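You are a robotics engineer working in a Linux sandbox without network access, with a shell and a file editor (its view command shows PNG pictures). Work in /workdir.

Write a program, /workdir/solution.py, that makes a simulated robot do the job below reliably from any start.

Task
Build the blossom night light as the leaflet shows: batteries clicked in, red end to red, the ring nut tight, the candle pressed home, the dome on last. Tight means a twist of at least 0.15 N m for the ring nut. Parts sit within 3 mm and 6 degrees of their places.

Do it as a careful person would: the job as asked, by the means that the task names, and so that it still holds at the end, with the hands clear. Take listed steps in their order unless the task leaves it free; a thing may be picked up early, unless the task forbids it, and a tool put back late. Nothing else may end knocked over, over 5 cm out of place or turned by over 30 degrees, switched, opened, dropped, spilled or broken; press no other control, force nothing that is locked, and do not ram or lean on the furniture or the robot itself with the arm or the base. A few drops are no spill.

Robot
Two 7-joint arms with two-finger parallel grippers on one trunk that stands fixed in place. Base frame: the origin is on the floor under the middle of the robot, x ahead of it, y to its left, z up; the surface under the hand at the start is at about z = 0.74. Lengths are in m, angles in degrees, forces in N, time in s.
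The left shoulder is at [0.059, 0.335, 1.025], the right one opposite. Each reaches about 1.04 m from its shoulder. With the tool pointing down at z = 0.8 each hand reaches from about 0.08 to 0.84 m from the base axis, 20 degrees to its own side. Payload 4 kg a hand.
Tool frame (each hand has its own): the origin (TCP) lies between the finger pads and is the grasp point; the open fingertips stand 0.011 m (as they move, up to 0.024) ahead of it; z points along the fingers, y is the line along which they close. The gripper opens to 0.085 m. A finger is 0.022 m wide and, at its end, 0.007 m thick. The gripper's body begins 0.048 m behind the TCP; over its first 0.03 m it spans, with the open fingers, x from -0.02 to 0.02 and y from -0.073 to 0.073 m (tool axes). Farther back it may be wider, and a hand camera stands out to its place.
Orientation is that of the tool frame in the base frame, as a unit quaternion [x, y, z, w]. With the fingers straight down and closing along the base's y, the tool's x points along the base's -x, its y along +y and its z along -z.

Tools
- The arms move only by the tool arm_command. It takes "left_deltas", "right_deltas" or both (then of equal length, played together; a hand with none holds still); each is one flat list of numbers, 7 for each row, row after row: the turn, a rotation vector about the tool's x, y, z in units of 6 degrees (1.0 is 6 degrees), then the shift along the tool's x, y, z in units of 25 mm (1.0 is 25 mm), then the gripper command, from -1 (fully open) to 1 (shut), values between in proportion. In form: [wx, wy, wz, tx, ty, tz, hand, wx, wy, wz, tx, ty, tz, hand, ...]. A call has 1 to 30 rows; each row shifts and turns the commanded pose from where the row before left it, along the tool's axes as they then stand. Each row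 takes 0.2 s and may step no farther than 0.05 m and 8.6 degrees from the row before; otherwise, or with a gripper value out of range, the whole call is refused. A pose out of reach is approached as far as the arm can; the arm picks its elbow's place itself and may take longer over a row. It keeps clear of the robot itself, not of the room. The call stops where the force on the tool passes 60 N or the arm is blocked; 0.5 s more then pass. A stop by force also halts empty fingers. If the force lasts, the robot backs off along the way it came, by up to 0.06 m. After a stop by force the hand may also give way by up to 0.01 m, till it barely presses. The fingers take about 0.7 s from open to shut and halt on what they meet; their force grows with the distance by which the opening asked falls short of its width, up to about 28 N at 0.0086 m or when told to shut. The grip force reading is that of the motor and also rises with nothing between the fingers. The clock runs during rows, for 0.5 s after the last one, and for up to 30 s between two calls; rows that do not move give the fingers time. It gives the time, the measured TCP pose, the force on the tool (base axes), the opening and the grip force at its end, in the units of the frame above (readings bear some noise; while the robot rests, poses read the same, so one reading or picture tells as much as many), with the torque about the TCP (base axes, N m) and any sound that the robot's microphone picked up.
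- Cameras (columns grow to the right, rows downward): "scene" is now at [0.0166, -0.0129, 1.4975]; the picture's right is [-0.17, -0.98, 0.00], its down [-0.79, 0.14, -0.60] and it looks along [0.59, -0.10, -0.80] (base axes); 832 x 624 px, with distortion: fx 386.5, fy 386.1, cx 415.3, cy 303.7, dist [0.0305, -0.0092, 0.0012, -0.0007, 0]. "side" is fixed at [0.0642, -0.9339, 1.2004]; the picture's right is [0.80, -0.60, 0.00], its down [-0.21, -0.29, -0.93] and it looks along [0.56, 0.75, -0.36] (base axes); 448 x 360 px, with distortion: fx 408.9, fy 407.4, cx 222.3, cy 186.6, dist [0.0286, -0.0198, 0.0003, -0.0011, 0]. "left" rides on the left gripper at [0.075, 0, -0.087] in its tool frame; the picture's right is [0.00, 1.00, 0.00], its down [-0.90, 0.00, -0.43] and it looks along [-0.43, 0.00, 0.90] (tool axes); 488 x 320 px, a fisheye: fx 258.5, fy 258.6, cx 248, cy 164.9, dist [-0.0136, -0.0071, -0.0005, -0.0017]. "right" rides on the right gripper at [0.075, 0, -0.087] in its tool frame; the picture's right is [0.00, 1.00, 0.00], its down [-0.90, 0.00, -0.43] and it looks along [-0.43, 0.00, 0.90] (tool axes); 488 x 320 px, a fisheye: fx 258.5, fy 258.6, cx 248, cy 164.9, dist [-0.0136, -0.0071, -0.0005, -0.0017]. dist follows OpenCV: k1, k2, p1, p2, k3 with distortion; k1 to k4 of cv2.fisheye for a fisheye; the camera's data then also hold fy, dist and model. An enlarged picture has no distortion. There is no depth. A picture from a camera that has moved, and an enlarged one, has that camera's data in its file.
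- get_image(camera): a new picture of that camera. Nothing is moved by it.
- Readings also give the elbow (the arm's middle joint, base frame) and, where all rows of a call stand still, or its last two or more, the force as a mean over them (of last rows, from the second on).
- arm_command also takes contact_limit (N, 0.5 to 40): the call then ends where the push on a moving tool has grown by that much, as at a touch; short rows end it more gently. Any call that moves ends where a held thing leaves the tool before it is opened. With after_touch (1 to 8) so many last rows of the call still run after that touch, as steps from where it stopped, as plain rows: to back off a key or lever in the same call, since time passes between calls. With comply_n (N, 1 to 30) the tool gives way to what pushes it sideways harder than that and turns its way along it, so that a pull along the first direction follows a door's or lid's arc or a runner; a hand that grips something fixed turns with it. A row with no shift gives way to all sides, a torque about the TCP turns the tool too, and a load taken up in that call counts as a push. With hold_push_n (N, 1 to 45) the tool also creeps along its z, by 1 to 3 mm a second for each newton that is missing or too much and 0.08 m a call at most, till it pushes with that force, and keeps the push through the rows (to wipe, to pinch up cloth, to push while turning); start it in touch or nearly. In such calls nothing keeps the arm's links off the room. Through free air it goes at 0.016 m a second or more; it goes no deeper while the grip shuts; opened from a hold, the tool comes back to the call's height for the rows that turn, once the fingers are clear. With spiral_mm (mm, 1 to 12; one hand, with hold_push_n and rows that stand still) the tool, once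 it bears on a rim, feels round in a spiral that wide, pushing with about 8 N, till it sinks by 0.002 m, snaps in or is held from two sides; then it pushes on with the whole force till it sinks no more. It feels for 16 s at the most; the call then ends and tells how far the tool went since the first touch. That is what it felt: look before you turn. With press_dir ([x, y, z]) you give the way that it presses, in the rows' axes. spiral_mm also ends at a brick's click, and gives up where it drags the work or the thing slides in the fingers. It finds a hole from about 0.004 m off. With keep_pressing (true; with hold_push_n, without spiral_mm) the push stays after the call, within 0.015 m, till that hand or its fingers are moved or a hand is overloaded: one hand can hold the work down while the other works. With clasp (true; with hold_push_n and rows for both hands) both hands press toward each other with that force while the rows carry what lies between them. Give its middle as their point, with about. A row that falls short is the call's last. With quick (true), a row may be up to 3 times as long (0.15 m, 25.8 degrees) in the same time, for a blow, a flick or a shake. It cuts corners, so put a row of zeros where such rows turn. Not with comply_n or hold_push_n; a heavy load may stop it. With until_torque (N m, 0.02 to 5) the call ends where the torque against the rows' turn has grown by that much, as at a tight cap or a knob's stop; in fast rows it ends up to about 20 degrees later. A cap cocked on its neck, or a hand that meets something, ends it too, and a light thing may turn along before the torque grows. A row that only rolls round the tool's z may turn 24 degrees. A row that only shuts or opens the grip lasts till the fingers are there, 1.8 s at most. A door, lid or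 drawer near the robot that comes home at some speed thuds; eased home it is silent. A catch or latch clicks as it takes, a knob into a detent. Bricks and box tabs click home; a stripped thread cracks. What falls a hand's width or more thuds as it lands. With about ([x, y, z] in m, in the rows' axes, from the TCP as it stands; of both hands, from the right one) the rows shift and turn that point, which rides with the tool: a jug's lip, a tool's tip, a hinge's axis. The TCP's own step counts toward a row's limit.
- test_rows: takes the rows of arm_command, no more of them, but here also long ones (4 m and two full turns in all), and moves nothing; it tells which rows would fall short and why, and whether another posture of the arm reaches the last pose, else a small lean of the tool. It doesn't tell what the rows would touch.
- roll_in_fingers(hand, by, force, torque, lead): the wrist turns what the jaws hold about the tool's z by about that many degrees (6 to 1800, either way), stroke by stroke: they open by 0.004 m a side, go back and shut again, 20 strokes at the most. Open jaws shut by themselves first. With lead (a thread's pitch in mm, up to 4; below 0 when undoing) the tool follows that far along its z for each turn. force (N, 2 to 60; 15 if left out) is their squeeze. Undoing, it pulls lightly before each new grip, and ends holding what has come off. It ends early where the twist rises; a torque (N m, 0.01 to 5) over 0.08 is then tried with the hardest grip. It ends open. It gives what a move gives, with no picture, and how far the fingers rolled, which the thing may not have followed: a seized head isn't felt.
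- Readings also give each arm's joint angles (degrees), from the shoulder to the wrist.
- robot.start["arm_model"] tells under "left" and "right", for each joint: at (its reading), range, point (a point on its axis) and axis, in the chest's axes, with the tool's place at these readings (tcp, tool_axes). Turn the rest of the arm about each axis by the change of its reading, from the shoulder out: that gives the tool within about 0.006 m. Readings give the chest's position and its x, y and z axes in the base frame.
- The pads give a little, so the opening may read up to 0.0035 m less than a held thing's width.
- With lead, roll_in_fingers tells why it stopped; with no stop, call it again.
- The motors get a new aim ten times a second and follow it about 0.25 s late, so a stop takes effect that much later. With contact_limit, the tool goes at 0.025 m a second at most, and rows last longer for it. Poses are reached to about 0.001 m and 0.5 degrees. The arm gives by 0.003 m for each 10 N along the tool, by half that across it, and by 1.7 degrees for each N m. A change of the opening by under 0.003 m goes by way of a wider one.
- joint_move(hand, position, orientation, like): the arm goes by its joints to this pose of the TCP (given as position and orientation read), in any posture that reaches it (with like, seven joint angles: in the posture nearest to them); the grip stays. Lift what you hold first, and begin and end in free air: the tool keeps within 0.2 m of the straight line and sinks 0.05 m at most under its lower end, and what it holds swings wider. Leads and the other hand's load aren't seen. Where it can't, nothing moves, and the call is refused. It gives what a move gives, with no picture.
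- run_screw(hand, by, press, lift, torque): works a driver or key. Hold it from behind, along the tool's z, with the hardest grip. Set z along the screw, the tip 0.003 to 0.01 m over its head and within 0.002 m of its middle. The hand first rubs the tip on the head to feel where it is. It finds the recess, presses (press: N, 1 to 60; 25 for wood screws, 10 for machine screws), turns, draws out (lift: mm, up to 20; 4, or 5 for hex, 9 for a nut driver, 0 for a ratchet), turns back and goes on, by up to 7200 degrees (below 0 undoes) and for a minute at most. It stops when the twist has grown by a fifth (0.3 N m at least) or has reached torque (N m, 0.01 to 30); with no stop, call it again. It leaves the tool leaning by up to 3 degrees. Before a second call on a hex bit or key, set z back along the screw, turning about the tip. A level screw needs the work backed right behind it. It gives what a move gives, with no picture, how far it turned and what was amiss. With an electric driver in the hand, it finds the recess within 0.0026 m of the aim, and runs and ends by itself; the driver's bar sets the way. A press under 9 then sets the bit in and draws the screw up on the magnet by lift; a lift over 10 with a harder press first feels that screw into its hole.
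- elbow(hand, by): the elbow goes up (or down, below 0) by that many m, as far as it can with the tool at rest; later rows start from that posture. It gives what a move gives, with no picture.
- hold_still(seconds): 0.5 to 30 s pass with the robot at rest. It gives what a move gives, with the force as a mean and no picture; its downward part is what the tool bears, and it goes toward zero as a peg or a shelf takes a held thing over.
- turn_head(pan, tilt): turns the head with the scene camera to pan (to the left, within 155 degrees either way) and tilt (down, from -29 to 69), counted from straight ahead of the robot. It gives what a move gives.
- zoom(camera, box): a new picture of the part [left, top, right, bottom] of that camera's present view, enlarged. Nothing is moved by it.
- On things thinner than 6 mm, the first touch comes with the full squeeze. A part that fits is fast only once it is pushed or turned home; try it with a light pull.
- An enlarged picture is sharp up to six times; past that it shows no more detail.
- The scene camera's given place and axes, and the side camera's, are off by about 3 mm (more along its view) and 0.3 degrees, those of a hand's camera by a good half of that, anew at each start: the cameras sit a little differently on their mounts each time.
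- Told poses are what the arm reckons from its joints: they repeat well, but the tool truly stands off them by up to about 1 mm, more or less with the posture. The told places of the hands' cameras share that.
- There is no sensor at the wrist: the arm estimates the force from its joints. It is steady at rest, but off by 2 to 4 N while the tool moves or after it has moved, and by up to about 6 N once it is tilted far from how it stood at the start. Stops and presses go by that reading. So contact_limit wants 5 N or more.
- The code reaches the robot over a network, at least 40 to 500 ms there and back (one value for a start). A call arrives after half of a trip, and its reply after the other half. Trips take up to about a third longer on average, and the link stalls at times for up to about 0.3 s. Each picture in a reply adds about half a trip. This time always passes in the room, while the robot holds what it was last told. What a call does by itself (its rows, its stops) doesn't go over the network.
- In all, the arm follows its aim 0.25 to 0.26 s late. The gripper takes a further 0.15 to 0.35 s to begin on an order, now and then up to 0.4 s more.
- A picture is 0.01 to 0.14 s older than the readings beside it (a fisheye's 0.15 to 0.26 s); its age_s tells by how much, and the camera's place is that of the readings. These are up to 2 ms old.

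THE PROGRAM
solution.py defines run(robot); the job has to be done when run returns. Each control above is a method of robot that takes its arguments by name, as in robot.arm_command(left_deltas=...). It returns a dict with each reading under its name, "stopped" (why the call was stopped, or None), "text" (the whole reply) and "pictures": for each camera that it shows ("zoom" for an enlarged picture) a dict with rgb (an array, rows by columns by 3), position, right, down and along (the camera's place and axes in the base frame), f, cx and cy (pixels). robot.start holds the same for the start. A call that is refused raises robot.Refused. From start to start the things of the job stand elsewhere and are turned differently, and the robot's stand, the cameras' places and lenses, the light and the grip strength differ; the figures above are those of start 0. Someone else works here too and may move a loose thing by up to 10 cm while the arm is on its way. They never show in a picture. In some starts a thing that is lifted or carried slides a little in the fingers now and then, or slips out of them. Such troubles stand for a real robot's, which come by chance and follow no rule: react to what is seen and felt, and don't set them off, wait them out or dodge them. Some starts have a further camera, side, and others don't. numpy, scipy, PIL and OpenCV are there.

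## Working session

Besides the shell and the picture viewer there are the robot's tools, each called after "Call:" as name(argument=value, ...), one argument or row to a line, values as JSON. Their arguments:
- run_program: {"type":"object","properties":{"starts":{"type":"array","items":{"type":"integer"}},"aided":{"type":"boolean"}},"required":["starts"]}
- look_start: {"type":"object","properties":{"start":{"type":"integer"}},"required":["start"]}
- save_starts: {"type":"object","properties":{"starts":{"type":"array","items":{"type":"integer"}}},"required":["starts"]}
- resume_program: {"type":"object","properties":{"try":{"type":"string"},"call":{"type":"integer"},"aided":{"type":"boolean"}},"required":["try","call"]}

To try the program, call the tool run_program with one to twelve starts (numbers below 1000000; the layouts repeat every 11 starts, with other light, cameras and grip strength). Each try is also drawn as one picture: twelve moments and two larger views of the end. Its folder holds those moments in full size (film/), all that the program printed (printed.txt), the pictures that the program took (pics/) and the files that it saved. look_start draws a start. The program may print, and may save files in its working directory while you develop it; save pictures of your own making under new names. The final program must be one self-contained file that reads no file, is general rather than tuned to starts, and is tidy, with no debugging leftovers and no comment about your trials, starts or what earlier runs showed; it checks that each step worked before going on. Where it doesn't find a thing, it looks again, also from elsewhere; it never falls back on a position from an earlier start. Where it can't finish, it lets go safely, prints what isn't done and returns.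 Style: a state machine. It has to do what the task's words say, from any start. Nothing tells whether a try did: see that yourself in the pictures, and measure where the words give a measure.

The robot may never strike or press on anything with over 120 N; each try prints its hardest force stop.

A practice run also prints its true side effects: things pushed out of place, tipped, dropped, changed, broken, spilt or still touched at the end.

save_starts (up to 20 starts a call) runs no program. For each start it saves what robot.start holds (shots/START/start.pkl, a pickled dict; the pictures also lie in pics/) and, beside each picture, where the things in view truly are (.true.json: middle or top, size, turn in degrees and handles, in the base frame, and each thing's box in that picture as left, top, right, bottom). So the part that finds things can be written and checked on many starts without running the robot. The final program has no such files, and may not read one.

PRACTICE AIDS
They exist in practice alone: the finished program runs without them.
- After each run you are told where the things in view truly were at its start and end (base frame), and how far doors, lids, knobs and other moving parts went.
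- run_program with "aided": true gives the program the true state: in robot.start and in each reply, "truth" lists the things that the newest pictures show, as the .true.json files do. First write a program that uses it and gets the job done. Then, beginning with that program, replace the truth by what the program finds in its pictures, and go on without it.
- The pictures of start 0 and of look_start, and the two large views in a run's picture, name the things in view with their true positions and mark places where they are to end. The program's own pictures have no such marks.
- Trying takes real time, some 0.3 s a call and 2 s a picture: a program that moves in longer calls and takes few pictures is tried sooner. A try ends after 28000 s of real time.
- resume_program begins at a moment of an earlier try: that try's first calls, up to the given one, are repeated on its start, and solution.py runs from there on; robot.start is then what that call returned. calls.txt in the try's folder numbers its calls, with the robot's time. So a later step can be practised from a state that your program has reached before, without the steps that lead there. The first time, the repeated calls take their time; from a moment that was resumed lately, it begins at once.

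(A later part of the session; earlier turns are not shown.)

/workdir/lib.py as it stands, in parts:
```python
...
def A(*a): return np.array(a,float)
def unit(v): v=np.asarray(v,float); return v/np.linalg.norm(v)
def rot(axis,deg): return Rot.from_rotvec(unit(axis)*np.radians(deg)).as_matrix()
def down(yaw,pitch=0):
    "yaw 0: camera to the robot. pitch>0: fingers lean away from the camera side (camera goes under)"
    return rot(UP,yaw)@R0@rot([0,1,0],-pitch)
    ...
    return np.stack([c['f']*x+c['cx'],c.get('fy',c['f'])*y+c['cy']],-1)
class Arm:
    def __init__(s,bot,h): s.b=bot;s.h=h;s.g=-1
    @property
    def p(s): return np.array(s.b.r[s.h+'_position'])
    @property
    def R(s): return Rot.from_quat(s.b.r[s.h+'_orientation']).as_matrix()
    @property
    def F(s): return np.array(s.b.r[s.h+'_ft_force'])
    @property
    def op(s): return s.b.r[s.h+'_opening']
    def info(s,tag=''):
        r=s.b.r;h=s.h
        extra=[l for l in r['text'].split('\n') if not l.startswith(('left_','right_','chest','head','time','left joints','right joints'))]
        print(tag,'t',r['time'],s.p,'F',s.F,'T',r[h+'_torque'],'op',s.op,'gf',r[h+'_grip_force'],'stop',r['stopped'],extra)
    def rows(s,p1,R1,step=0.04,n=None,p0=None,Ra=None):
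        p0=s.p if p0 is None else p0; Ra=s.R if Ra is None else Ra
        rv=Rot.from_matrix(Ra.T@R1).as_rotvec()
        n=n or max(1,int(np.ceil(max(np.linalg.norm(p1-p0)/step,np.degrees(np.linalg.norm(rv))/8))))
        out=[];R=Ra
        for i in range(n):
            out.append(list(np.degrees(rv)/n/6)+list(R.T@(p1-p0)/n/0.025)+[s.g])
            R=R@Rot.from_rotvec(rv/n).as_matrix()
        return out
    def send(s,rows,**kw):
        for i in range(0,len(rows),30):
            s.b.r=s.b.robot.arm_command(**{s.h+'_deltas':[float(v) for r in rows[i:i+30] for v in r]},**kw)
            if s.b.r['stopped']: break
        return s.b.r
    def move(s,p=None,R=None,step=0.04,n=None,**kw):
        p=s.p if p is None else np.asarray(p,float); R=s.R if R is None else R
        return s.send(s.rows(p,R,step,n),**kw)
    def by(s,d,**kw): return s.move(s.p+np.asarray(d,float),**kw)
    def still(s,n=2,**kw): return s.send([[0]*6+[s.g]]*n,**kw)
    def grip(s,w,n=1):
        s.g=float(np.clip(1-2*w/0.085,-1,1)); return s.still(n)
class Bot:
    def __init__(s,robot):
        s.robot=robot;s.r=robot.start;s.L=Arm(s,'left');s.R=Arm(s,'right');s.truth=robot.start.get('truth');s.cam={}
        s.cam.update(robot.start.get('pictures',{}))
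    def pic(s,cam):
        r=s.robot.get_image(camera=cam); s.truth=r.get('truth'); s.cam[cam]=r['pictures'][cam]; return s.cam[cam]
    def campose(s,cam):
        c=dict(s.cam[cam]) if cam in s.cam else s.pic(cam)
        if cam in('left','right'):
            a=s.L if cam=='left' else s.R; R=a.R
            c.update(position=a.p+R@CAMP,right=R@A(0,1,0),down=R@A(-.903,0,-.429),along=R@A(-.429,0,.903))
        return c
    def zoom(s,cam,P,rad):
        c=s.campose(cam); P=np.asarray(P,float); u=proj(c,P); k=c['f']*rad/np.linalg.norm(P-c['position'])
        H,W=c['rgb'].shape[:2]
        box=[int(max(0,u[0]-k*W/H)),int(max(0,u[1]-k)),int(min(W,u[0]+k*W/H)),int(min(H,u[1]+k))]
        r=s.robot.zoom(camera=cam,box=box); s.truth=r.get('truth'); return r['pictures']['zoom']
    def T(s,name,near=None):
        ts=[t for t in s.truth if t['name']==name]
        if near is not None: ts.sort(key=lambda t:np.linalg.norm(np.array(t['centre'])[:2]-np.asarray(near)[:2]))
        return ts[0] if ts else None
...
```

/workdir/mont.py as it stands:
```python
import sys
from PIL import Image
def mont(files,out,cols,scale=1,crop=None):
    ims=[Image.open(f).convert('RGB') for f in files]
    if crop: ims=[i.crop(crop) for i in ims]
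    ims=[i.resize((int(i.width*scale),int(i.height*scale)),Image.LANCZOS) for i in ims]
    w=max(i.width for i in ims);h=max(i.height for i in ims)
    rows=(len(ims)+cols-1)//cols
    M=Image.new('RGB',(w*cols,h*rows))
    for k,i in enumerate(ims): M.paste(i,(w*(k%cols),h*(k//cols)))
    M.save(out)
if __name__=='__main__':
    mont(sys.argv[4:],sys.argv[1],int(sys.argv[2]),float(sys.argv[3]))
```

View /workdir/v/a.png

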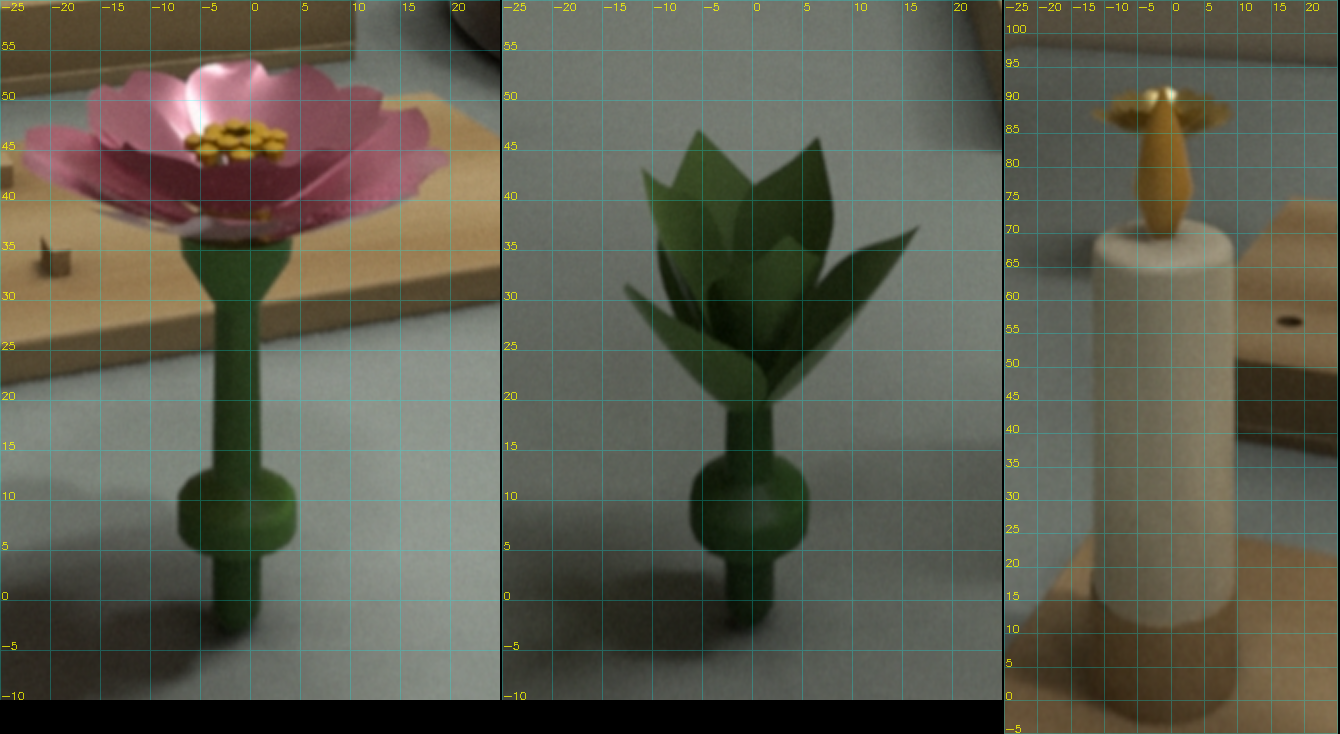

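View /workdir/v/b.png

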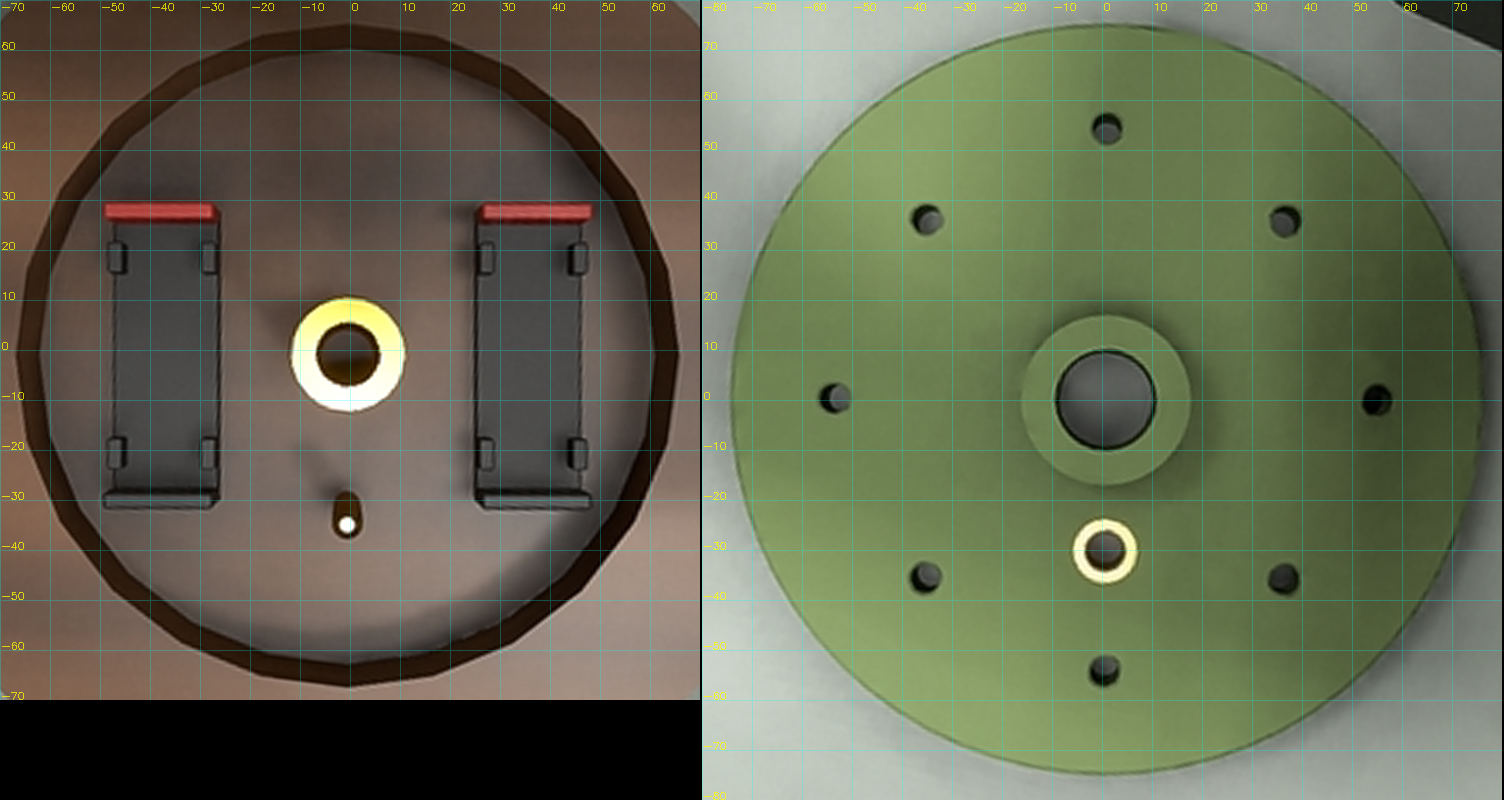

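```bash
cd /workdir
cat >> lib.py <<'E'
def tip(w): return 0.0243-(0.0571-np.sqrt(0.0571**2-max(0,w/2-0.006)**2))
def wrap(a,lo): return (a-lo)%360+lo
def yawof(R): return np.degrees(np.arctan2(-R[0,1],R[1,1]))
def hd(deg): return A(np.cos(np.radians(deg)),np.sin(np.radians(deg)),0)
def travel(a,p,yaw,z=0.92,pitch=0):
    lo=-330 if a.h=='right' else -30
    y0=wrap(yawof(a.R),lo); y1=wrap(yaw,lo)
    p=np.asarray(p,float); P=a.p; Rr=a.R; rows=[]
    def seg(p1,R1):
        nonlocal P,Rr,rows
        rows+=a.rows(p1,R1,p0=P,Ra=Rr); P,Rr=p1,R1
    if P[2]<z-0.005: seg(A(P[0],P[1],z),Rr)
    P0=P.copy(); top=A(p[0],p[1],max(z,p[2]))
    for f in (0.5,1): seg(P0+(top-P0)*f,down(y0+(y1-y0)*f,pitch*f))
    if p[2]<z: seg(p,Rr)
    a.send(rows); a.move(p,down(y1,pitch))
E
cat > e2.py <<'E'
def run(robot):
    b=Bot(robot);L,R=b.L,b.R
    L.move([0.35,0.5,1.05]); R.move([0.35,-0.55,1.05]); b.pic('scene'); T0=b.truth
    def T(n,near=None): b.truth=T0; return b.T(n,near)
    base=T('lamp base'); B=A(*base['centre'][:2],0); by=base['yaw']; ex,ey=hd(by),hd(by+90)
    for near,sx in (([0.425,-0.213],1),([0.42,0.11],-1)):
        t=T('battery',near); red=t['yaw']+90+(180 if t['tilt']>90 else 0); c=A(*t['centre'])
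        R.g=1-2*0.035/0.085
        travel(R,[c[0],c[1],0.80],red); R.move([c[0],c[1],0.7665],step=0.01); R.grip(0); R.info('grasp')
        b.zoom('right',R.p+A(0,0,-0.018),0.04)
        H=B+ex*0.036*sx
        travel(R,[H[0],H[1],0.81],by+90); R.info('above'); b.zoom('right',R.p+A(0,0,-0.03),0.05)
        R.move([H[0],H[1],0.77],step=0.004,contact_limit=6); R.info('touch')
        b.zoom('side',R.p,0.06)
        for i in range(6):
            R.by([0,0,-0.002],n=2); R.info('push')
            if R.F[2]>30: break
        b.zoom('right',R.p+A(0,0,-0.018),0.04)
        R.by([0,0,0.001]); R.grip(0.02); R.info('open'); R.by([0,0,0.06],step=0.02); b.zoom('right',H+A(0,0,0.76),0.04); print(b.T('battery',H))
    t=T('deck'); c=A(*t['centre']); R.g=1-2*0.055/0.085
    travel(R,[c[0],c[1],0.81],t['yaw']+90); R.move([c[0],c[1],0.7755],step=0.01); R.grip(0); R.info('grasp deck')
    travel(R,[B[0],B[1],0.85],by+90); R.info('above'); b.zoom('right',R.p+A(0,0,-0.03),0.08)
    R.move([B[0],B[1],0.80],step=0.004,contact_limit=6); R.info('touch')
    b.zoom('side',R.p,0.08);print(b.T('deck'))
E
cat lib.py e2.py > solution.py
```

```text
(no output)
```

Call:
run_program(
  starts=[2],
  aided=true,
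)

```text
start 2: the program ran to its end; ended at 84 s after 56 calls; force stops 0; side effects: light deck is still touched; picture: runs/005_start2/film.png
truly, at the start (base frame, m): lamp base middle [0.575, -0.2, 0.772], turned -90.0 degrees; deck middle [0.54, -0.413, 0.751], turned -85.0 degrees; leaf pick middle [0.814, 0.156, 0.762], turned 165.0 degrees; blossom pick middle [0.597, 0.237, 0.766], turned -19.0 degrees; leaf pick middle [0.718, -0.047, 0.762], turned -176.0 degrees; blossom pick middle [0.473, 0.249, 0.766], turned -137.0 degrees; leaf pick middle [0.421, -0.1, 0.762], turned 155.0 degrees; blossom pick middle [0.326, -0.117, 0.766], turned 74.0 degrees; leaf pick middle [0.736, 0.241, 0.762], turned -8.0 degrees; blossom pick middle [0.564, 0.039, 0.753], turned -167.0 degrees; dome middle [0.72, -0.508, 0.817], turned -80.0 degrees; battery middle [0.42, 0.111, 0.747], turned -24.0 degrees; battery middle [0.425, -0.213, 0.747], turned 38.0 degrees; ring nut middle [0.406, 0.065, 0.745], turned -174.0 degrees; electric candle middle [0.515, 0.135, 0.791], turned 90.0 degrees; cell rest middle [0.515, 0.045, 0.75], turned -90.0 degrees
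truly, at the end (base frame, m): lamp base middle [0.575, -0.2, 0.772], turned -90.0 degrees; deck middle [0.574, -0.2, 0.784], turned -90.0 degrees; leaf pick middle [0.814, 0.156, 0.762], turned 165.0 degrees; blossom pick middle [0.597, 0.237, 0.766], turned -19.0 degrees; leaf pick middle [0.718, -0.047, 0.762], turned -176.0 degrees; blossom pick middle [0.473, 0.249, 0.766], turned -137.0 degrees; leaf pick middle [0.421, -0.1, 0.762], turned 155.0 degrees; blossom pick middle [0.326, -0.117, 0.766], turned 74.0 degrees; leaf pick middle [0.736, 0.241, 0.762], turned -8.0 degrees; blossom pick middle [0.564, 0.039, 0.753], turned -167.0 degrees; dome middle [0.72, -0.508, 0.817], turned -80.0 degrees; battery middle [0.575, -0.164, 0.766], turned 90.0 degrees; battery middle [0.575, -0.236, 0.767], turned -90.0 degrees; ring nut middle [0.406, 0.065, 0.745], turned -174.0 degrees; electric candle middle [0.515, 0.135, 0.791], turned 90.0 degrees; cell rest middle [0.515, 0.045, 0.75], turned -90.0 degrees
1 stop None []
{'name': 'battery', 'centre': [0.574, -0.235, 0.767], 'size': [0.014, 0.05, 0.014], 'yaw': -90.0, 'tilt': 1, 'foot_top_z': [0.76, 0.774]}
grasp t 49.9 [0.4192 0.1115 0.7662] F [ 1.3 -0.7  0.4] T [0.06, 0.12, 0.23] op 0.0144 gf 23.7 stop None []
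above t 56.1 [ 0.5756 -0.1647  0.8101] F [ 0.3  0.3 -1.2] T [-0.23, 0.06, 0.26] op 0.0144 gf 24.2 stop None []
touch t 58.5 [ 0.5748 -0.1633  0.7869] F [ 0.3  0.5 -0.2] T [0.06, -0.1, 0.31] op 0.0144 gf 23.4 stop stopped in row 9 (right hand): the force on the tool changed by as much as was asked; the commanded pose now lies on the row's line, as far along as the tool got ["stopped in row 9 (right hand): the force on the tool changed by as much as was asked; the commanded pose now lies on the row's line, as far along as the tool got"]
push t 59.6 [ 0.5748 -0.1635  0.787 ] F [-1.2 -0.2  3. ] T [-0.01, -0.04, 0.32] op 0.0144 gf 23.8 stop None []
push t 60.6 [ 0.5747 -0.1635  0.787 ] F [-2.5 -0.5  6.9] T [-0.05, -0.1, 0.19] op 0.0144 gf 23.8 stop None []
push t 61.6 [ 0.5747 -0.1635  0.7869] F [-3.3 -1.  10.4] T [-0.14, -0.07, 0.17] op 0.0144 gf 24.2 stop None []
push t 62.6 [ 0.5747 -0.1635  0.7868] F [-4.5 -0.9 13.6] T [-0.28, -0.03, 0.13] op 0.014 gf 24.0 stop None []
push t 63.6 [ 0.5748 -0.1634  0.7867] F [-5.5 -1.4 17.3] T [-0.36, -0.02, 0.18] op 0.014 gf 23.9 stop None []
push t 64.6 [ 0.5748 -0.1634  0.7866] F [-6.4 -2.1 21.3] T [-0.39, -0.03, 0.19] op 0.014 gf 24.1 stop None []
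open t 67.6 [ 0.5745 -0.1637  0.7873] F [-0.6  0.   0.7] T [-0.08, 0.02, 0.14] op 0.0196 gf 0.1 stop None []
{'name': 'battery', 'centre': [0.575, -0.165, 0.767], 'size': [0.014, 0.05, 0.014], 'yaw': 89.0, 'tilt': 123, 'foot_top_z': [0.757, 0.778]}
grasp deck t 76.3 [ 0.5399 -0.413   0.7754] F [ 0.7 -0.8 -0.4] T [0.01, 0.12, 0.17] op 0.032 gf 23.8 stop None []
above t 80.1 [ 0.5752 -0.2004  0.8505] F [ 1.6 -0.9 -2.1] T [-0.04, 0.31, 0.06] op 0.032 gf 23.7 stop None []
touch t 83.4 [ 0.5746 -0.1998  0.8086] F [ 0.8 -0.8 -0.3] T [-0.13, 0.0, 0.29] op 0.032 gf 23.7 stop stopped in row 13 (right hand): the force on the tool changed by as much as was asked; the commanded pose now lies on the row's line, as far along as the tool got ["stopped in row 13 (right hand): the force on the tool changed by as much as was asked; the commanded pose now lies on the row's line, as far along as the tool got"]
{'name': 'deck', 'centre': [0.574, -0.2, 0.784], 'size': [0.15, 0.15, 0.022], 'yaw': -90.0, 'tilt': 0, 'foot_top_z': [0.772, 0.796]}
```

```bash
cd /workdir; d=$(ls -d runs/* | tail -1); cat $d/printed.txt | cut -c1-220 | head -14; python3 mont.py v/a.png 4 0.8 $d/pics/*zoom.png
```

```text
grasp t 19.2 [ 0.425  -0.2125  0.7667] F [-0.7  0.2 -0.8] T [-0.33, 0.05, 0.27] op 0.014 gf 23.9 stop None []
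above t 28.7 [ 0.575  -0.2366  0.8092] F [ 1.  -0.9 -0.5] T [-0.06, 0.06, 0.07] op 0.014 gf 23.5 stop None []
touch t 31.1 [ 0.5758 -0.2363  0.787 ] F [ 0.2 -2.   1. ] T [0.21, -0.06, 0.28] op 0.014 gf 24.0 stop stopped in row 8 (right hand): the force on the tool changed by as much as was asked; the commanded pose now lies on t
push t 32.2 [ 0.5757 -0.2362  0.7869] F [ 1.3 -2.   4. ] T [0.17, -0.17, 0.3] op 0.014 gf 24.0 stop None []
push t 33.2 [ 0.5757 -0.2362  0.7868] F [ 0.2 -2.7  7.9] T [0.33, -0.12, 0.27] op 0.014 gf 23.8 stop None []
push t 34.2 [ 0.5757 -0.2361  0.7868] F [-1.2 -3.4 11.4] T [0.46, -0.22, 0.29] op 0.014 gf 23.6 stop None []
push t 35.2 [ 0.5757 -0.2361  0.7867] F [-2.6 -4.2 15.1] T [0.59, -0.16, 0.27] op 0.014 gf 23.8 stop None []
push t 36.2 [ 0.5757 -0.236   0.7866] F [-3.7 -3.8 18.7] T [0.64, -0.17, 0.2] op 0.014 gf 23.9 stop None []
push t 37.2 [ 0.5757 -0.236   0.7865] F [-3.9 -3.9 20.6] T [0.68, -0.13, 0.21] op 0.014 gf 24.1 stop None []
open t 39.7 [ 0.5758 -0.2373  0.7869] F [-2.  -3.5  2.3] T [0.16, -0.15, 0.26] op 0.0196 gf 0.1 stop None []
{'name': 'battery', 'centre': [0.574, -0.235, 0.767], 'size': [0.014, 0.05, 0.014], 'yaw': -90.0, 'tilt': 1, 'foot_top_z': [0.76, 0.774]}
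grasp t 49.9 [0.4192 0.1115 0.7662] F [ 1.3 -0.7  0.4] T [0.06, 0.12, 0.23] op 0.0144 gf 23.7 stop None []
above t 56.1 [ 0.5756 -0.1647  0.8101] F [ 0.3  0.3 -1.2] T [-0.23, 0.06, 0.26] op 0.0144 gf 24.2 stop None []
touch t 58.5 [ 0.5748 -0.1633  0.7869] F [ 0.3  0.5 -0.2] T [0.06, -0.1, 0.31] op 0.0144 gf 23.4 stop stopped in row 9 (right hand): the force on the tool changed by as much as was asked; the commanded pose now lies on t
```

View /workdir/v/a.png

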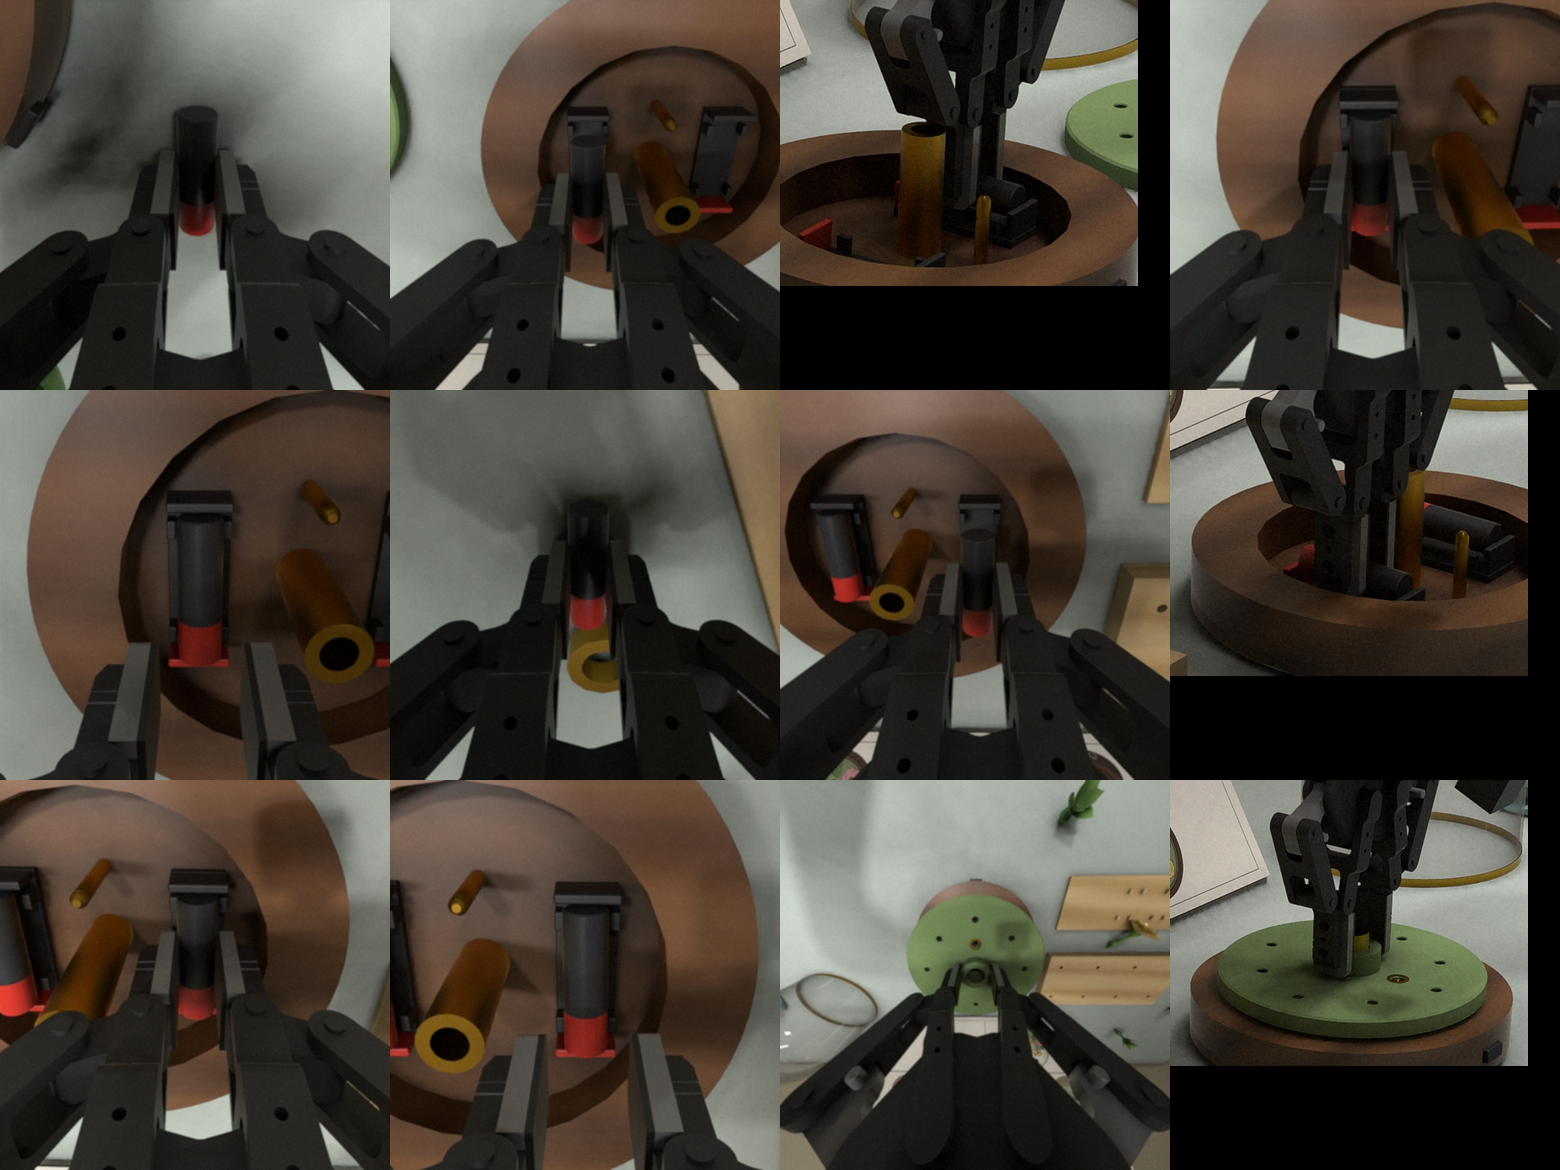

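```bash
cd /workdir
python3 - <<'E'
s=open('lib.py').read()
s=s.replace("""        print(tag,'t',r['time'],s.p,'F',s.F,'T',r[h+'_torque'],'op',s.op,'gf',r[h+'_grip_force'],'stop',r['stopped'],extra)""","""        extra=[e.replace('the force on the tool changed by as much as was asked; the commanded pose now lies on the row\\'s line, as far along as the tool got','TOUCH') for e in extra]
        print(tag,r['time'],s.p,'F',s.F,'T',r[h+'_torque'],'op',s.op,r[h+'_grip_force'],extra)""")
s=s.replace("def travel(a,p,yaw,z=0.92,pitch=0):","def travel(a,p,yaw,z=0.92,pitch=0,Rt=None):").replace("    if p[2]<z: seg(p,Rr)\n    a.send(rows); a.move(p,down(y1,pitch))","    Rf=Rr if Rt is None else Rt\n    seg(top,Rf)\n    if p[2]<z: seg(p,Rr)\n    a.send(rows); a.move(p,Rf)")
s+='''
def short(t): return None if t is None else (t['name'],t['centre'],t['yaw'],t['tilt'])
'''
open('lib.py','w').write(s)
E
cat > e2.py <<'E'
def run(robot):
    b=Bot(robot);L,R=b.L,b.R
    L.move([0.35,0.5,1.05]); R.move([0.35,-0.55,1.05]); b.pic('scene'); T0=b.truth
    def T(n,near=None): b.truth=T0; return b.T(n,near)
    base=T('lamp base'); B=A(*base['centre'][:2],0); by=base['yaw']; ex,ey=hd(by),hd(by+90)
    for near,sx in (([0.425,-0.213],1),([0.42,0.11],-1)):
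        t=T('battery',near); red=t['yaw']+90+(180 if t['tilt']>90 else 0); c=A(*t['centre'])
        R.g=1-2*0.035/0.085
        travel(R,[c[0],c[1],0.80],red); R.move([c[0],c[1],0.7675],step=0.01); R.grip(0)
        off=R.p[2]-0.747
        H=B+ex*0.036*sx
        Rt=rot(ey,15*sx)@down(by+90); back=-Rt[:,2]*off
        travel(R,H+A(0,0,0.79)+back,by+90,Rt=Rt)
        R.move(H+A(0,0,0.755)+back,step=0.004,contact_limit=6); R.info('touch')
        for i in range(9):
            R.by([0,0,-0.002],n=2); R.info('push')
            if R.F[2]>30 or 'click' in b.r['text']: break
        b.zoom('side',R.p,0.06); print(short(b.T('battery',H)))
        R.grip(0.02); R.by(back*3,step=0.02); b.zoom('right',H+A(0,0,0.76),0.04); print(short(b.T('battery',H)))
    t=T('deck'); c=A(*t['centre']); R.g=1-2*0.055/0.085
    travel(R,[c[0],c[1],0.81],t['yaw']+90); R.move([c[0],c[1],0.7755],step=0.01); R.grip(0)
    travel(R,[B[0],B[1],0.85],by+90)
    R.move([B[0],B[1],0.80],step=0.004,contact_limit=6); R.info('touch deck')
    R.still(5,hold_push_n=15); R.info('push deck')
    R.grip(0.05); R.by([0,0,0.05]);
    b.zoom('side',R.p-A(0,0,.05),0.08);print(short(b.T('deck')))
    t=T('ring nut'); c=A(*t['centre']); R.g=1-2*0.05/0.085
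    travel(R,[c[0],c[1],0.81],0); R.move([c[0],c[1],0.7655],step=0.01); R.grip(0); R.info('nut')
    travel(R,[B[0],B[1],0.85],-280)
    R.move([B[0],B[1],0.80],step=0.004,contact_limit=6); R.info('touch nut')
    b.zoom('side',R.p,0.05);print(short(b.T('ring nut')))
E
cat lib.py e2.py > solution.py
```

```text
(no output)
```

Call:
run_program(
  starts=[2],
  aided=true,
)

```text
start 2: the program ran to its end; ended at 109 s after 65 calls; force stops 0; side effects: light nut is still touched; picture: runs/006_start2/film.png
truly, at the start (base frame, m): lamp base middle [0.575, -0.2, 0.772], turned -90.0 degrees; deck middle [0.54, -0.413, 0.751], turned -85.0 degrees; leaf pick middle [0.814, 0.156, 0.762], turned 165.0 degrees; blossom pick middle [0.597, 0.237, 0.766], turned -19.0 degrees; leaf pick middle [0.718, -0.047, 0.762], turned -176.0 degrees; blossom pick middle [0.473, 0.249, 0.766], turned -137.0 degrees; leaf pick middle [0.421, -0.1, 0.762], turned 155.0 degrees; blossom pick middle [0.326, -0.117, 0.766], turned 74.0 degrees; leaf pick middle [0.736, 0.241, 0.762], turned -8.0 degrees; blossom pick middle [0.564, 0.039, 0.753], turned -167.0 degrees; dome middle [0.72, -0.508, 0.817], turned -80.0 degrees; battery middle [0.42, 0.111, 0.747], turned -24.0 degrees; battery middle [0.425, -0.213, 0.747], turned 38.0 degrees; ring nut middle [0.406, 0.065, 0.745], turned -174.0 degrees; electric candle middle [0.515, 0.135, 0.791], turned 90.0 degrees; cell rest middle [0.515, 0.045, 0.75], turned -90.0 degrees
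truly, at the end (base frame, m): lamp base middle [0.576, -0.196, 0.772], turned -90.0 degrees; deck middle [0.575, -0.201, 0.811], turned -89.0 degrees; leaf pick middle [0.814, 0.156, 0.762], turned 165.0 degrees; blossom pick middle [0.597, 0.237, 0.766], turned -19.0 degrees; leaf pick middle [0.718, -0.047, 0.762], turned -176.0 degrees; blossom pick middle [0.473, 0.249, 0.766], turned -137.0 degrees; leaf pick middle [0.421, -0.1, 0.762], turned 155.0 degrees; blossom pick middle [0.326, -0.117, 0.766], turned 74.0 degrees; leaf pick middle [0.736, 0.241, 0.762], turned -8.0 degrees; blossom pick middle [0.564, 0.039, 0.753], turned -167.0 degrees; dome middle [0.72, -0.508, 0.817], turned -80.0 degrees; battery middle [0.576, -0.16, 0.763], turned 89.0 degrees; battery middle [0.576, -0.232, 0.761], turned -90.0 degrees; ring nut middle [0.576, -0.201, 0.829], turned -85.0 degrees; electric candle middle [0.515, 0.135, 0.791], turned 90.0 degrees; pick rack middle [0.65, 0.045, 0.749], turned -90.0 degrees
.04, 0.27] op 0.014 24.0 []
push 32.2 [ 0.575  -0.2418  0.7814] F [-1.6 -2.9  0.1] T [0.14, -0.15, 0.31] op 0.014 23.9 []
push 33.3 [ 0.5752 -0.2418  0.7811] F [-2.3 -2.2  5.5] T [0.19, -0.11, 0.36] op 0.014 23.6 []
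push 34.3 [ 0.5752 -0.242   0.7807] F [-3.9 -2.9  7.1] T [0.23, -0.25, 0.23] op 0.014 23.7 []
push 35.3 [ 0.5752 -0.242   0.7806] F [-4.9 -3.4 10.9] T [0.27, -0.24, 0.24] op 0.014 23.3 []
push 36.3 [ 0.5753 -0.2419  0.7802] F [-5.8 -3.9 14. ] T [0.3, -0.22, 0.25] op 0.014 23.8 []
push 37.3 [ 0.5753 -0.242   0.7797] F [-5.8 -2.9 16.2] T [0.18, -0.09, 0.22] op 0.014 23.7 []
push 38.3 [ 0.5753 -0.242   0.7797] F [-6.7 -2.9 20.3] T [0.19, -0.09, 0.19] op 0.014 24.5 []
push 39.2 [ 0.5752 -0.242   0.7797] F [-7.7 -3.3 23.8] T [0.15, -0.05, 0.18] op 0.014 24.3 []
('battery', [0.574, -0.236, 0.761], -90.0, 18)
('battery', [0.574, -0.241, 0.761], -91.0, 18)
touch 59.8 [ 0.5757 -0.1592  0.7879] F [-0.7 -0.1 -1.3] T [-0.06, -0.11, 0.24] op 0.014 23.8 ['stopped in row 8 (right hand): TOUCH']
push 60.8 [ 0.5759 -0.1596  0.7861] F [-1.  -0.2  0. ] T [-0.18, -0.14, 0.14] op 0.014 23.5 []
push 61.8 [ 0.5759 -0.1596  0.786 ] F [-2.5 -2.6  3.4] T [-0.17, -0.1, 0.09] op 0.014 23.8 []
push 62.8 [ 0.576  -0.1596  0.7859] F [-3.6 -2.7  6.8] T [-0.33, -0.08, 0.11] op 0.014 24.3 []
push 63.8 [ 0.5762 -0.1597  0.7857] F [-2.7 -3.1 10.1] T [-0.31, -0.1, 0.11] op 0.014 23.6 []
push 64.8 [ 0.5758 -0.1613  0.7835] F [-2.9 -6.1 10.8] T [-0.15, -0.02, 0.09] op 0.014 23.5 []
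push 65.8 [ 0.5759 -0.1619  0.7825] F [-4.  -6.9 12.3] T [-0.26, 0.02, 0.12] op 0.014 23.5 []
push 66.8 [ 0.5769 -0.1577  0.7796] F [-0.3 -1.5  8.9] T [0.23, -0.13, 0.13] op 0.014 23.4 []
push 67.8 [ 0.5769 -0.1577  0.7796] F [-1.3 -2.2 12. ] T [0.24, 0.0, 0.13] op 0.014 24.0 []
push 68.8 [ 0.5769 -0.1576  0.7796] F [-2.4 -2.8 15.6] T [0.24, 0.01, 0.13] op 0.014 24.1 []
('battery', [0.576, -0.162, 0.762], 88.0, 121)
('battery', [0.576, -0.16, 0.763], 89.0, 121)
touch deck 85.8 [ 0.5754 -0.2003  0.8394] F [ 1.  -1.3 -1.3] T [0.01, 0.14, 0.22] op 0.032 23.6 ['stopped in row 6 (right hand): TOUCH']
push deck 87.4 [ 0.5761 -0.2005  0.8383] F [-1.6 -4.5 13.3] T [0.05, 0.15, 0.2] op 0.032 23.3 []
('deck', [0.576, -0.201, 0.811], -90.0, 24)
nut 97.4 [0.4062 0.0646 0.7647] F [ 0.6 -2.3 -0.4] T [0.22, 0.07, 0.21] op 0.0316 24.0 []
touch nut 109.3 [ 0.5761 -0.2013  0.8459] F [ 0.  -0.6  0.1] T [0.01, 0.02, 0.18] op 0.0308 23.7 ['stopped in row 4 (right hand): TOUCH']
('ring nut', [0.576, -0.201, 0.829], -85.0, 23)
```

```bash
cd /workdir; d=$(ls -d runs/* | tail -1); cat $d/printed.txt | cut -c1-220 | head -5; tail -2 $d/calls.txt; python3 mont.py v/a.png 3 0.8 $d/pics/*zoom.png
```

```text
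touch 30.2 [ 0.5746 -0.2416  0.7837] F [-0.8 -2.8 -3.1] T [0.2, -0.06, 0.16] op 0.014 24.0 ['heard: snap', 'stopped in row 9 (right hand): TOUCH']
push 31.2 [ 0.5747 -0.2417  0.782 ] F [-0.5 -2.4 -3.2] T [0.15, -0.04, 0.27] op 0.014 24.0 []
push 32.2 [ 0.575  -0.2418  0.7814] F [-1.6 -2.9  0.1] T [0.14, -0.15, 0.31] op 0.014 23.9 []
push 33.3 [ 0.5752 -0.2418  0.7811] F [-2.3 -2.2  5.5] T [0.19, -0.11, 0.36] op 0.014 23.6 []
push 34.3 [ 0.5752 -0.242   0.7807] F [-3.9 -2.9  7.1] T [0.23, -0.25, 0.23] op 0.014 23.7 []
64 109.3 s arm_command
65 109.4 s zoom
```

View /workdir/v/a.png

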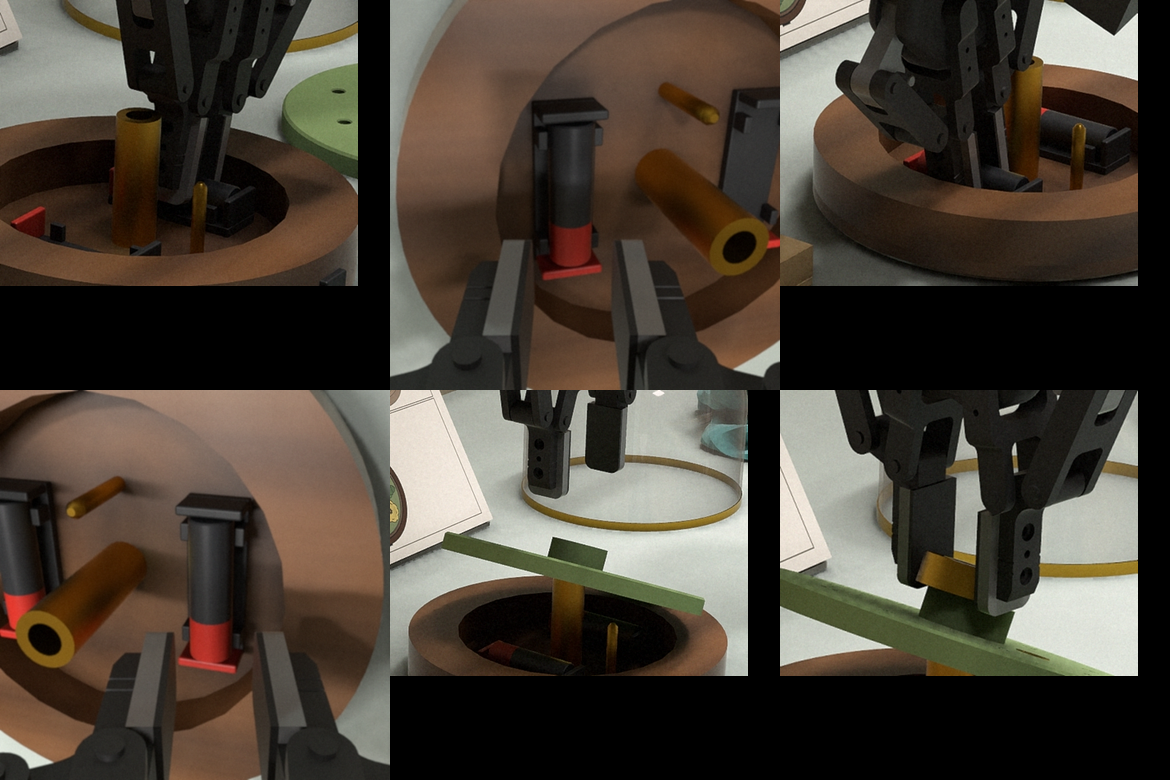

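```bash
cd /workdir
python3 - <<'E'
s=open('lib.py').read()
a=s.index('class Arm:');b=s.index('class Bot:')
new='''class Arm:
    def __init__(s,bot,h): s.b=bot;s.h=h;s.g=-1;s.cp=s.p;s.cR=s.R
    @property
    def p(s): return np.array(s.b.r[s.h+'_position'])
    @property
    def R(s): return Rot.from_quat(s.b.r[s.h+'_orientation']).as_matrix()
    @property
    def F(s): return np.array(s.b.r[s.h+'_ft_force'])
    @property
    def op(s): return s.b.r[s.h+'_opening']
    def info(s,tag=''):
        r=s.b.r;h=s.h
        extra=[l for l in r['text'].split('\\n') if not l.startswith(('left_','right_','chest','head','time','left joints','right joints'))]
        extra=[e.replace('the force on the tool changed by as much as was asked; the commanded pose now lies on the row\\'s line, as far along as the tool got','TOUCH') for e in extra]
        print(tag,r['time'],s.p,'e',np.round((s.p-s.cp)*1e3,1),'F',s.F,'Tz',r[h+'_torque'][2],'op',s.op,r[h+'_grip_force'],extra)
    def path(s,way,step=0.04,n=None,**kw):
        rows=[];poses=[(s.cp,s.cR)];p0,Ra=s.cp,s.cR
        for p1,R1 in way:
            p1=np.asarray(p1,float)
            rv=Rot.from_matrix(Ra.T@R1).as_rotvec()
            k=n or max(1,int(np.ceil(max(np.linalg.norm(p1-p0)/step,np.degrees(np.linalg.norm(rv))/8))))
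            R=Ra
            for i in range(k):
                rows.append(list(np.degrees(rv)/k/6)+list(R.T@(p1-p0)/k/0.025)+[s.g])
                R=R@Rot.from_rotvec(rv/k).as_matrix(); poses.append((p0+(p1-p0)*(i+1)/k,R))
            p0,Ra=p1,R1
        for i in range(0,len(rows),30):
            s.b.r=s.b.robot.arm_command(**{s.h+'_deltas':[float(v) for r in rows[i:i+30] for v in r]},**kw)
            s.cp,s.cR=poses[min(i+30,len(rows))]
            if s.b.r['stopped']:
                d=s.cp-poses[i][0]
                if np.linalg.norm(d)>1e-5: d=unit(d); s.cp=s.cp+d*((s.p-s.cp)@d)
                break
            if 'out of reach' in s.b.r['text']: s.sync()
        if 'hold_push_n' in kw: z=s.cR[:,2]; s.cp=s.cp+z*((s.p-s.cp)@z)
        if 'spiral_mm' in kw: s.cp=s.p
        return s.b.r
    def sync(s): s.cp,s.cR=s.p,s.R
    def move(s,p=None,R=None,**kw): return s.path([(s.cp if p is None else p,s.cR if R is None else R)],**kw)
    def by(s,d,**kw): return s.move(s.cp+np.asarray(d,float),**kw)
    def still(s,n=2,**kw): return s.move(n=n,**kw)
    def grip(s,w,n=1):
        s.g=float(np.clip(1-2*w/0.085,-1,1)); return s.still(n)
'''
s=s[:a]+new+s[b:]
a=s.index('def travel');b=s.index('def short')
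s=s[:a]+'''def travel(a,p,yaw,z=0.92,Rt=None):
    lo=-330 if a.h=='right' else -30
    y0=wrap(yawof(a.cR),lo); y1=wrap(yaw,lo)
    p=np.asarray(p,float); P=a.cp; way=[]
    if P[2]<z-0.005: P=A(P[0],P[1],z); way.append((P,a.cR))
    top=A(p[0],p[1],max(z,p[2])); Rf=down(y1) if Rt is None else Rt
    way+=[((P+top)/2,down((y0+y1)/2)),(top,Rf)]
    if p[2]<z: way.append((p,Rf))
    a.path(way)
'''+s[b:]
open('lib.py','w').write(s)
E
cat > e3.py <<'E'
def run(robot):
    b=Bot(robot);L,R=b.L,b.R
    L.move([0.35,0.5,1.05]); R.move([0.35,-0.55,1.05]); b.pic('scene'); T0=b.truth
    def T(n,near=None): b.truth=T0; return b.T(n,near)
    def test(a,name,near,tips,dyaw,pitch=0):
        t=T(name,near); c=A(*t['centre']); yaw=t['yaw']+dyaw
        for h in tips:
            a.g=1-2*0.06/0.085
            Rt=down(yaw)
            if a.p[2]>0.85: travel(a,[c[0],c[1],0.83],yaw)
            a.move([c[0],c[1],0.74+h+0.024],Rt,step=0.01); a.info('at %s %s'%(name,h))
            a.grip(0); a.info('  grasp'); a.by([0,0,0.01]); b.zoom(a.h,a.p-A(0,0,0.025),0.035); print('  ',short(b.T(name,c)))
            a.by([0,0,-0.0098],step=0.003); a.grip(0.06); a.by([0,0,0.04]); b.zoom(a.h,c,0.035); t=b.T(name,c); print('  ',short(t)); c=A(*t['centre'])
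            if t['tilt']>10: break
        a.by([0,0,0.1])
    test(R,'leaf pick',[0.421,-0.1],[0.036,0.028,0.018,0.007],0)
    test(R,'blossom pick',[0.326,-0.117],[0.042,0.034,0.022],0)
E
cat lib.py e3.py > solution.py
```

```text
(no output)
```

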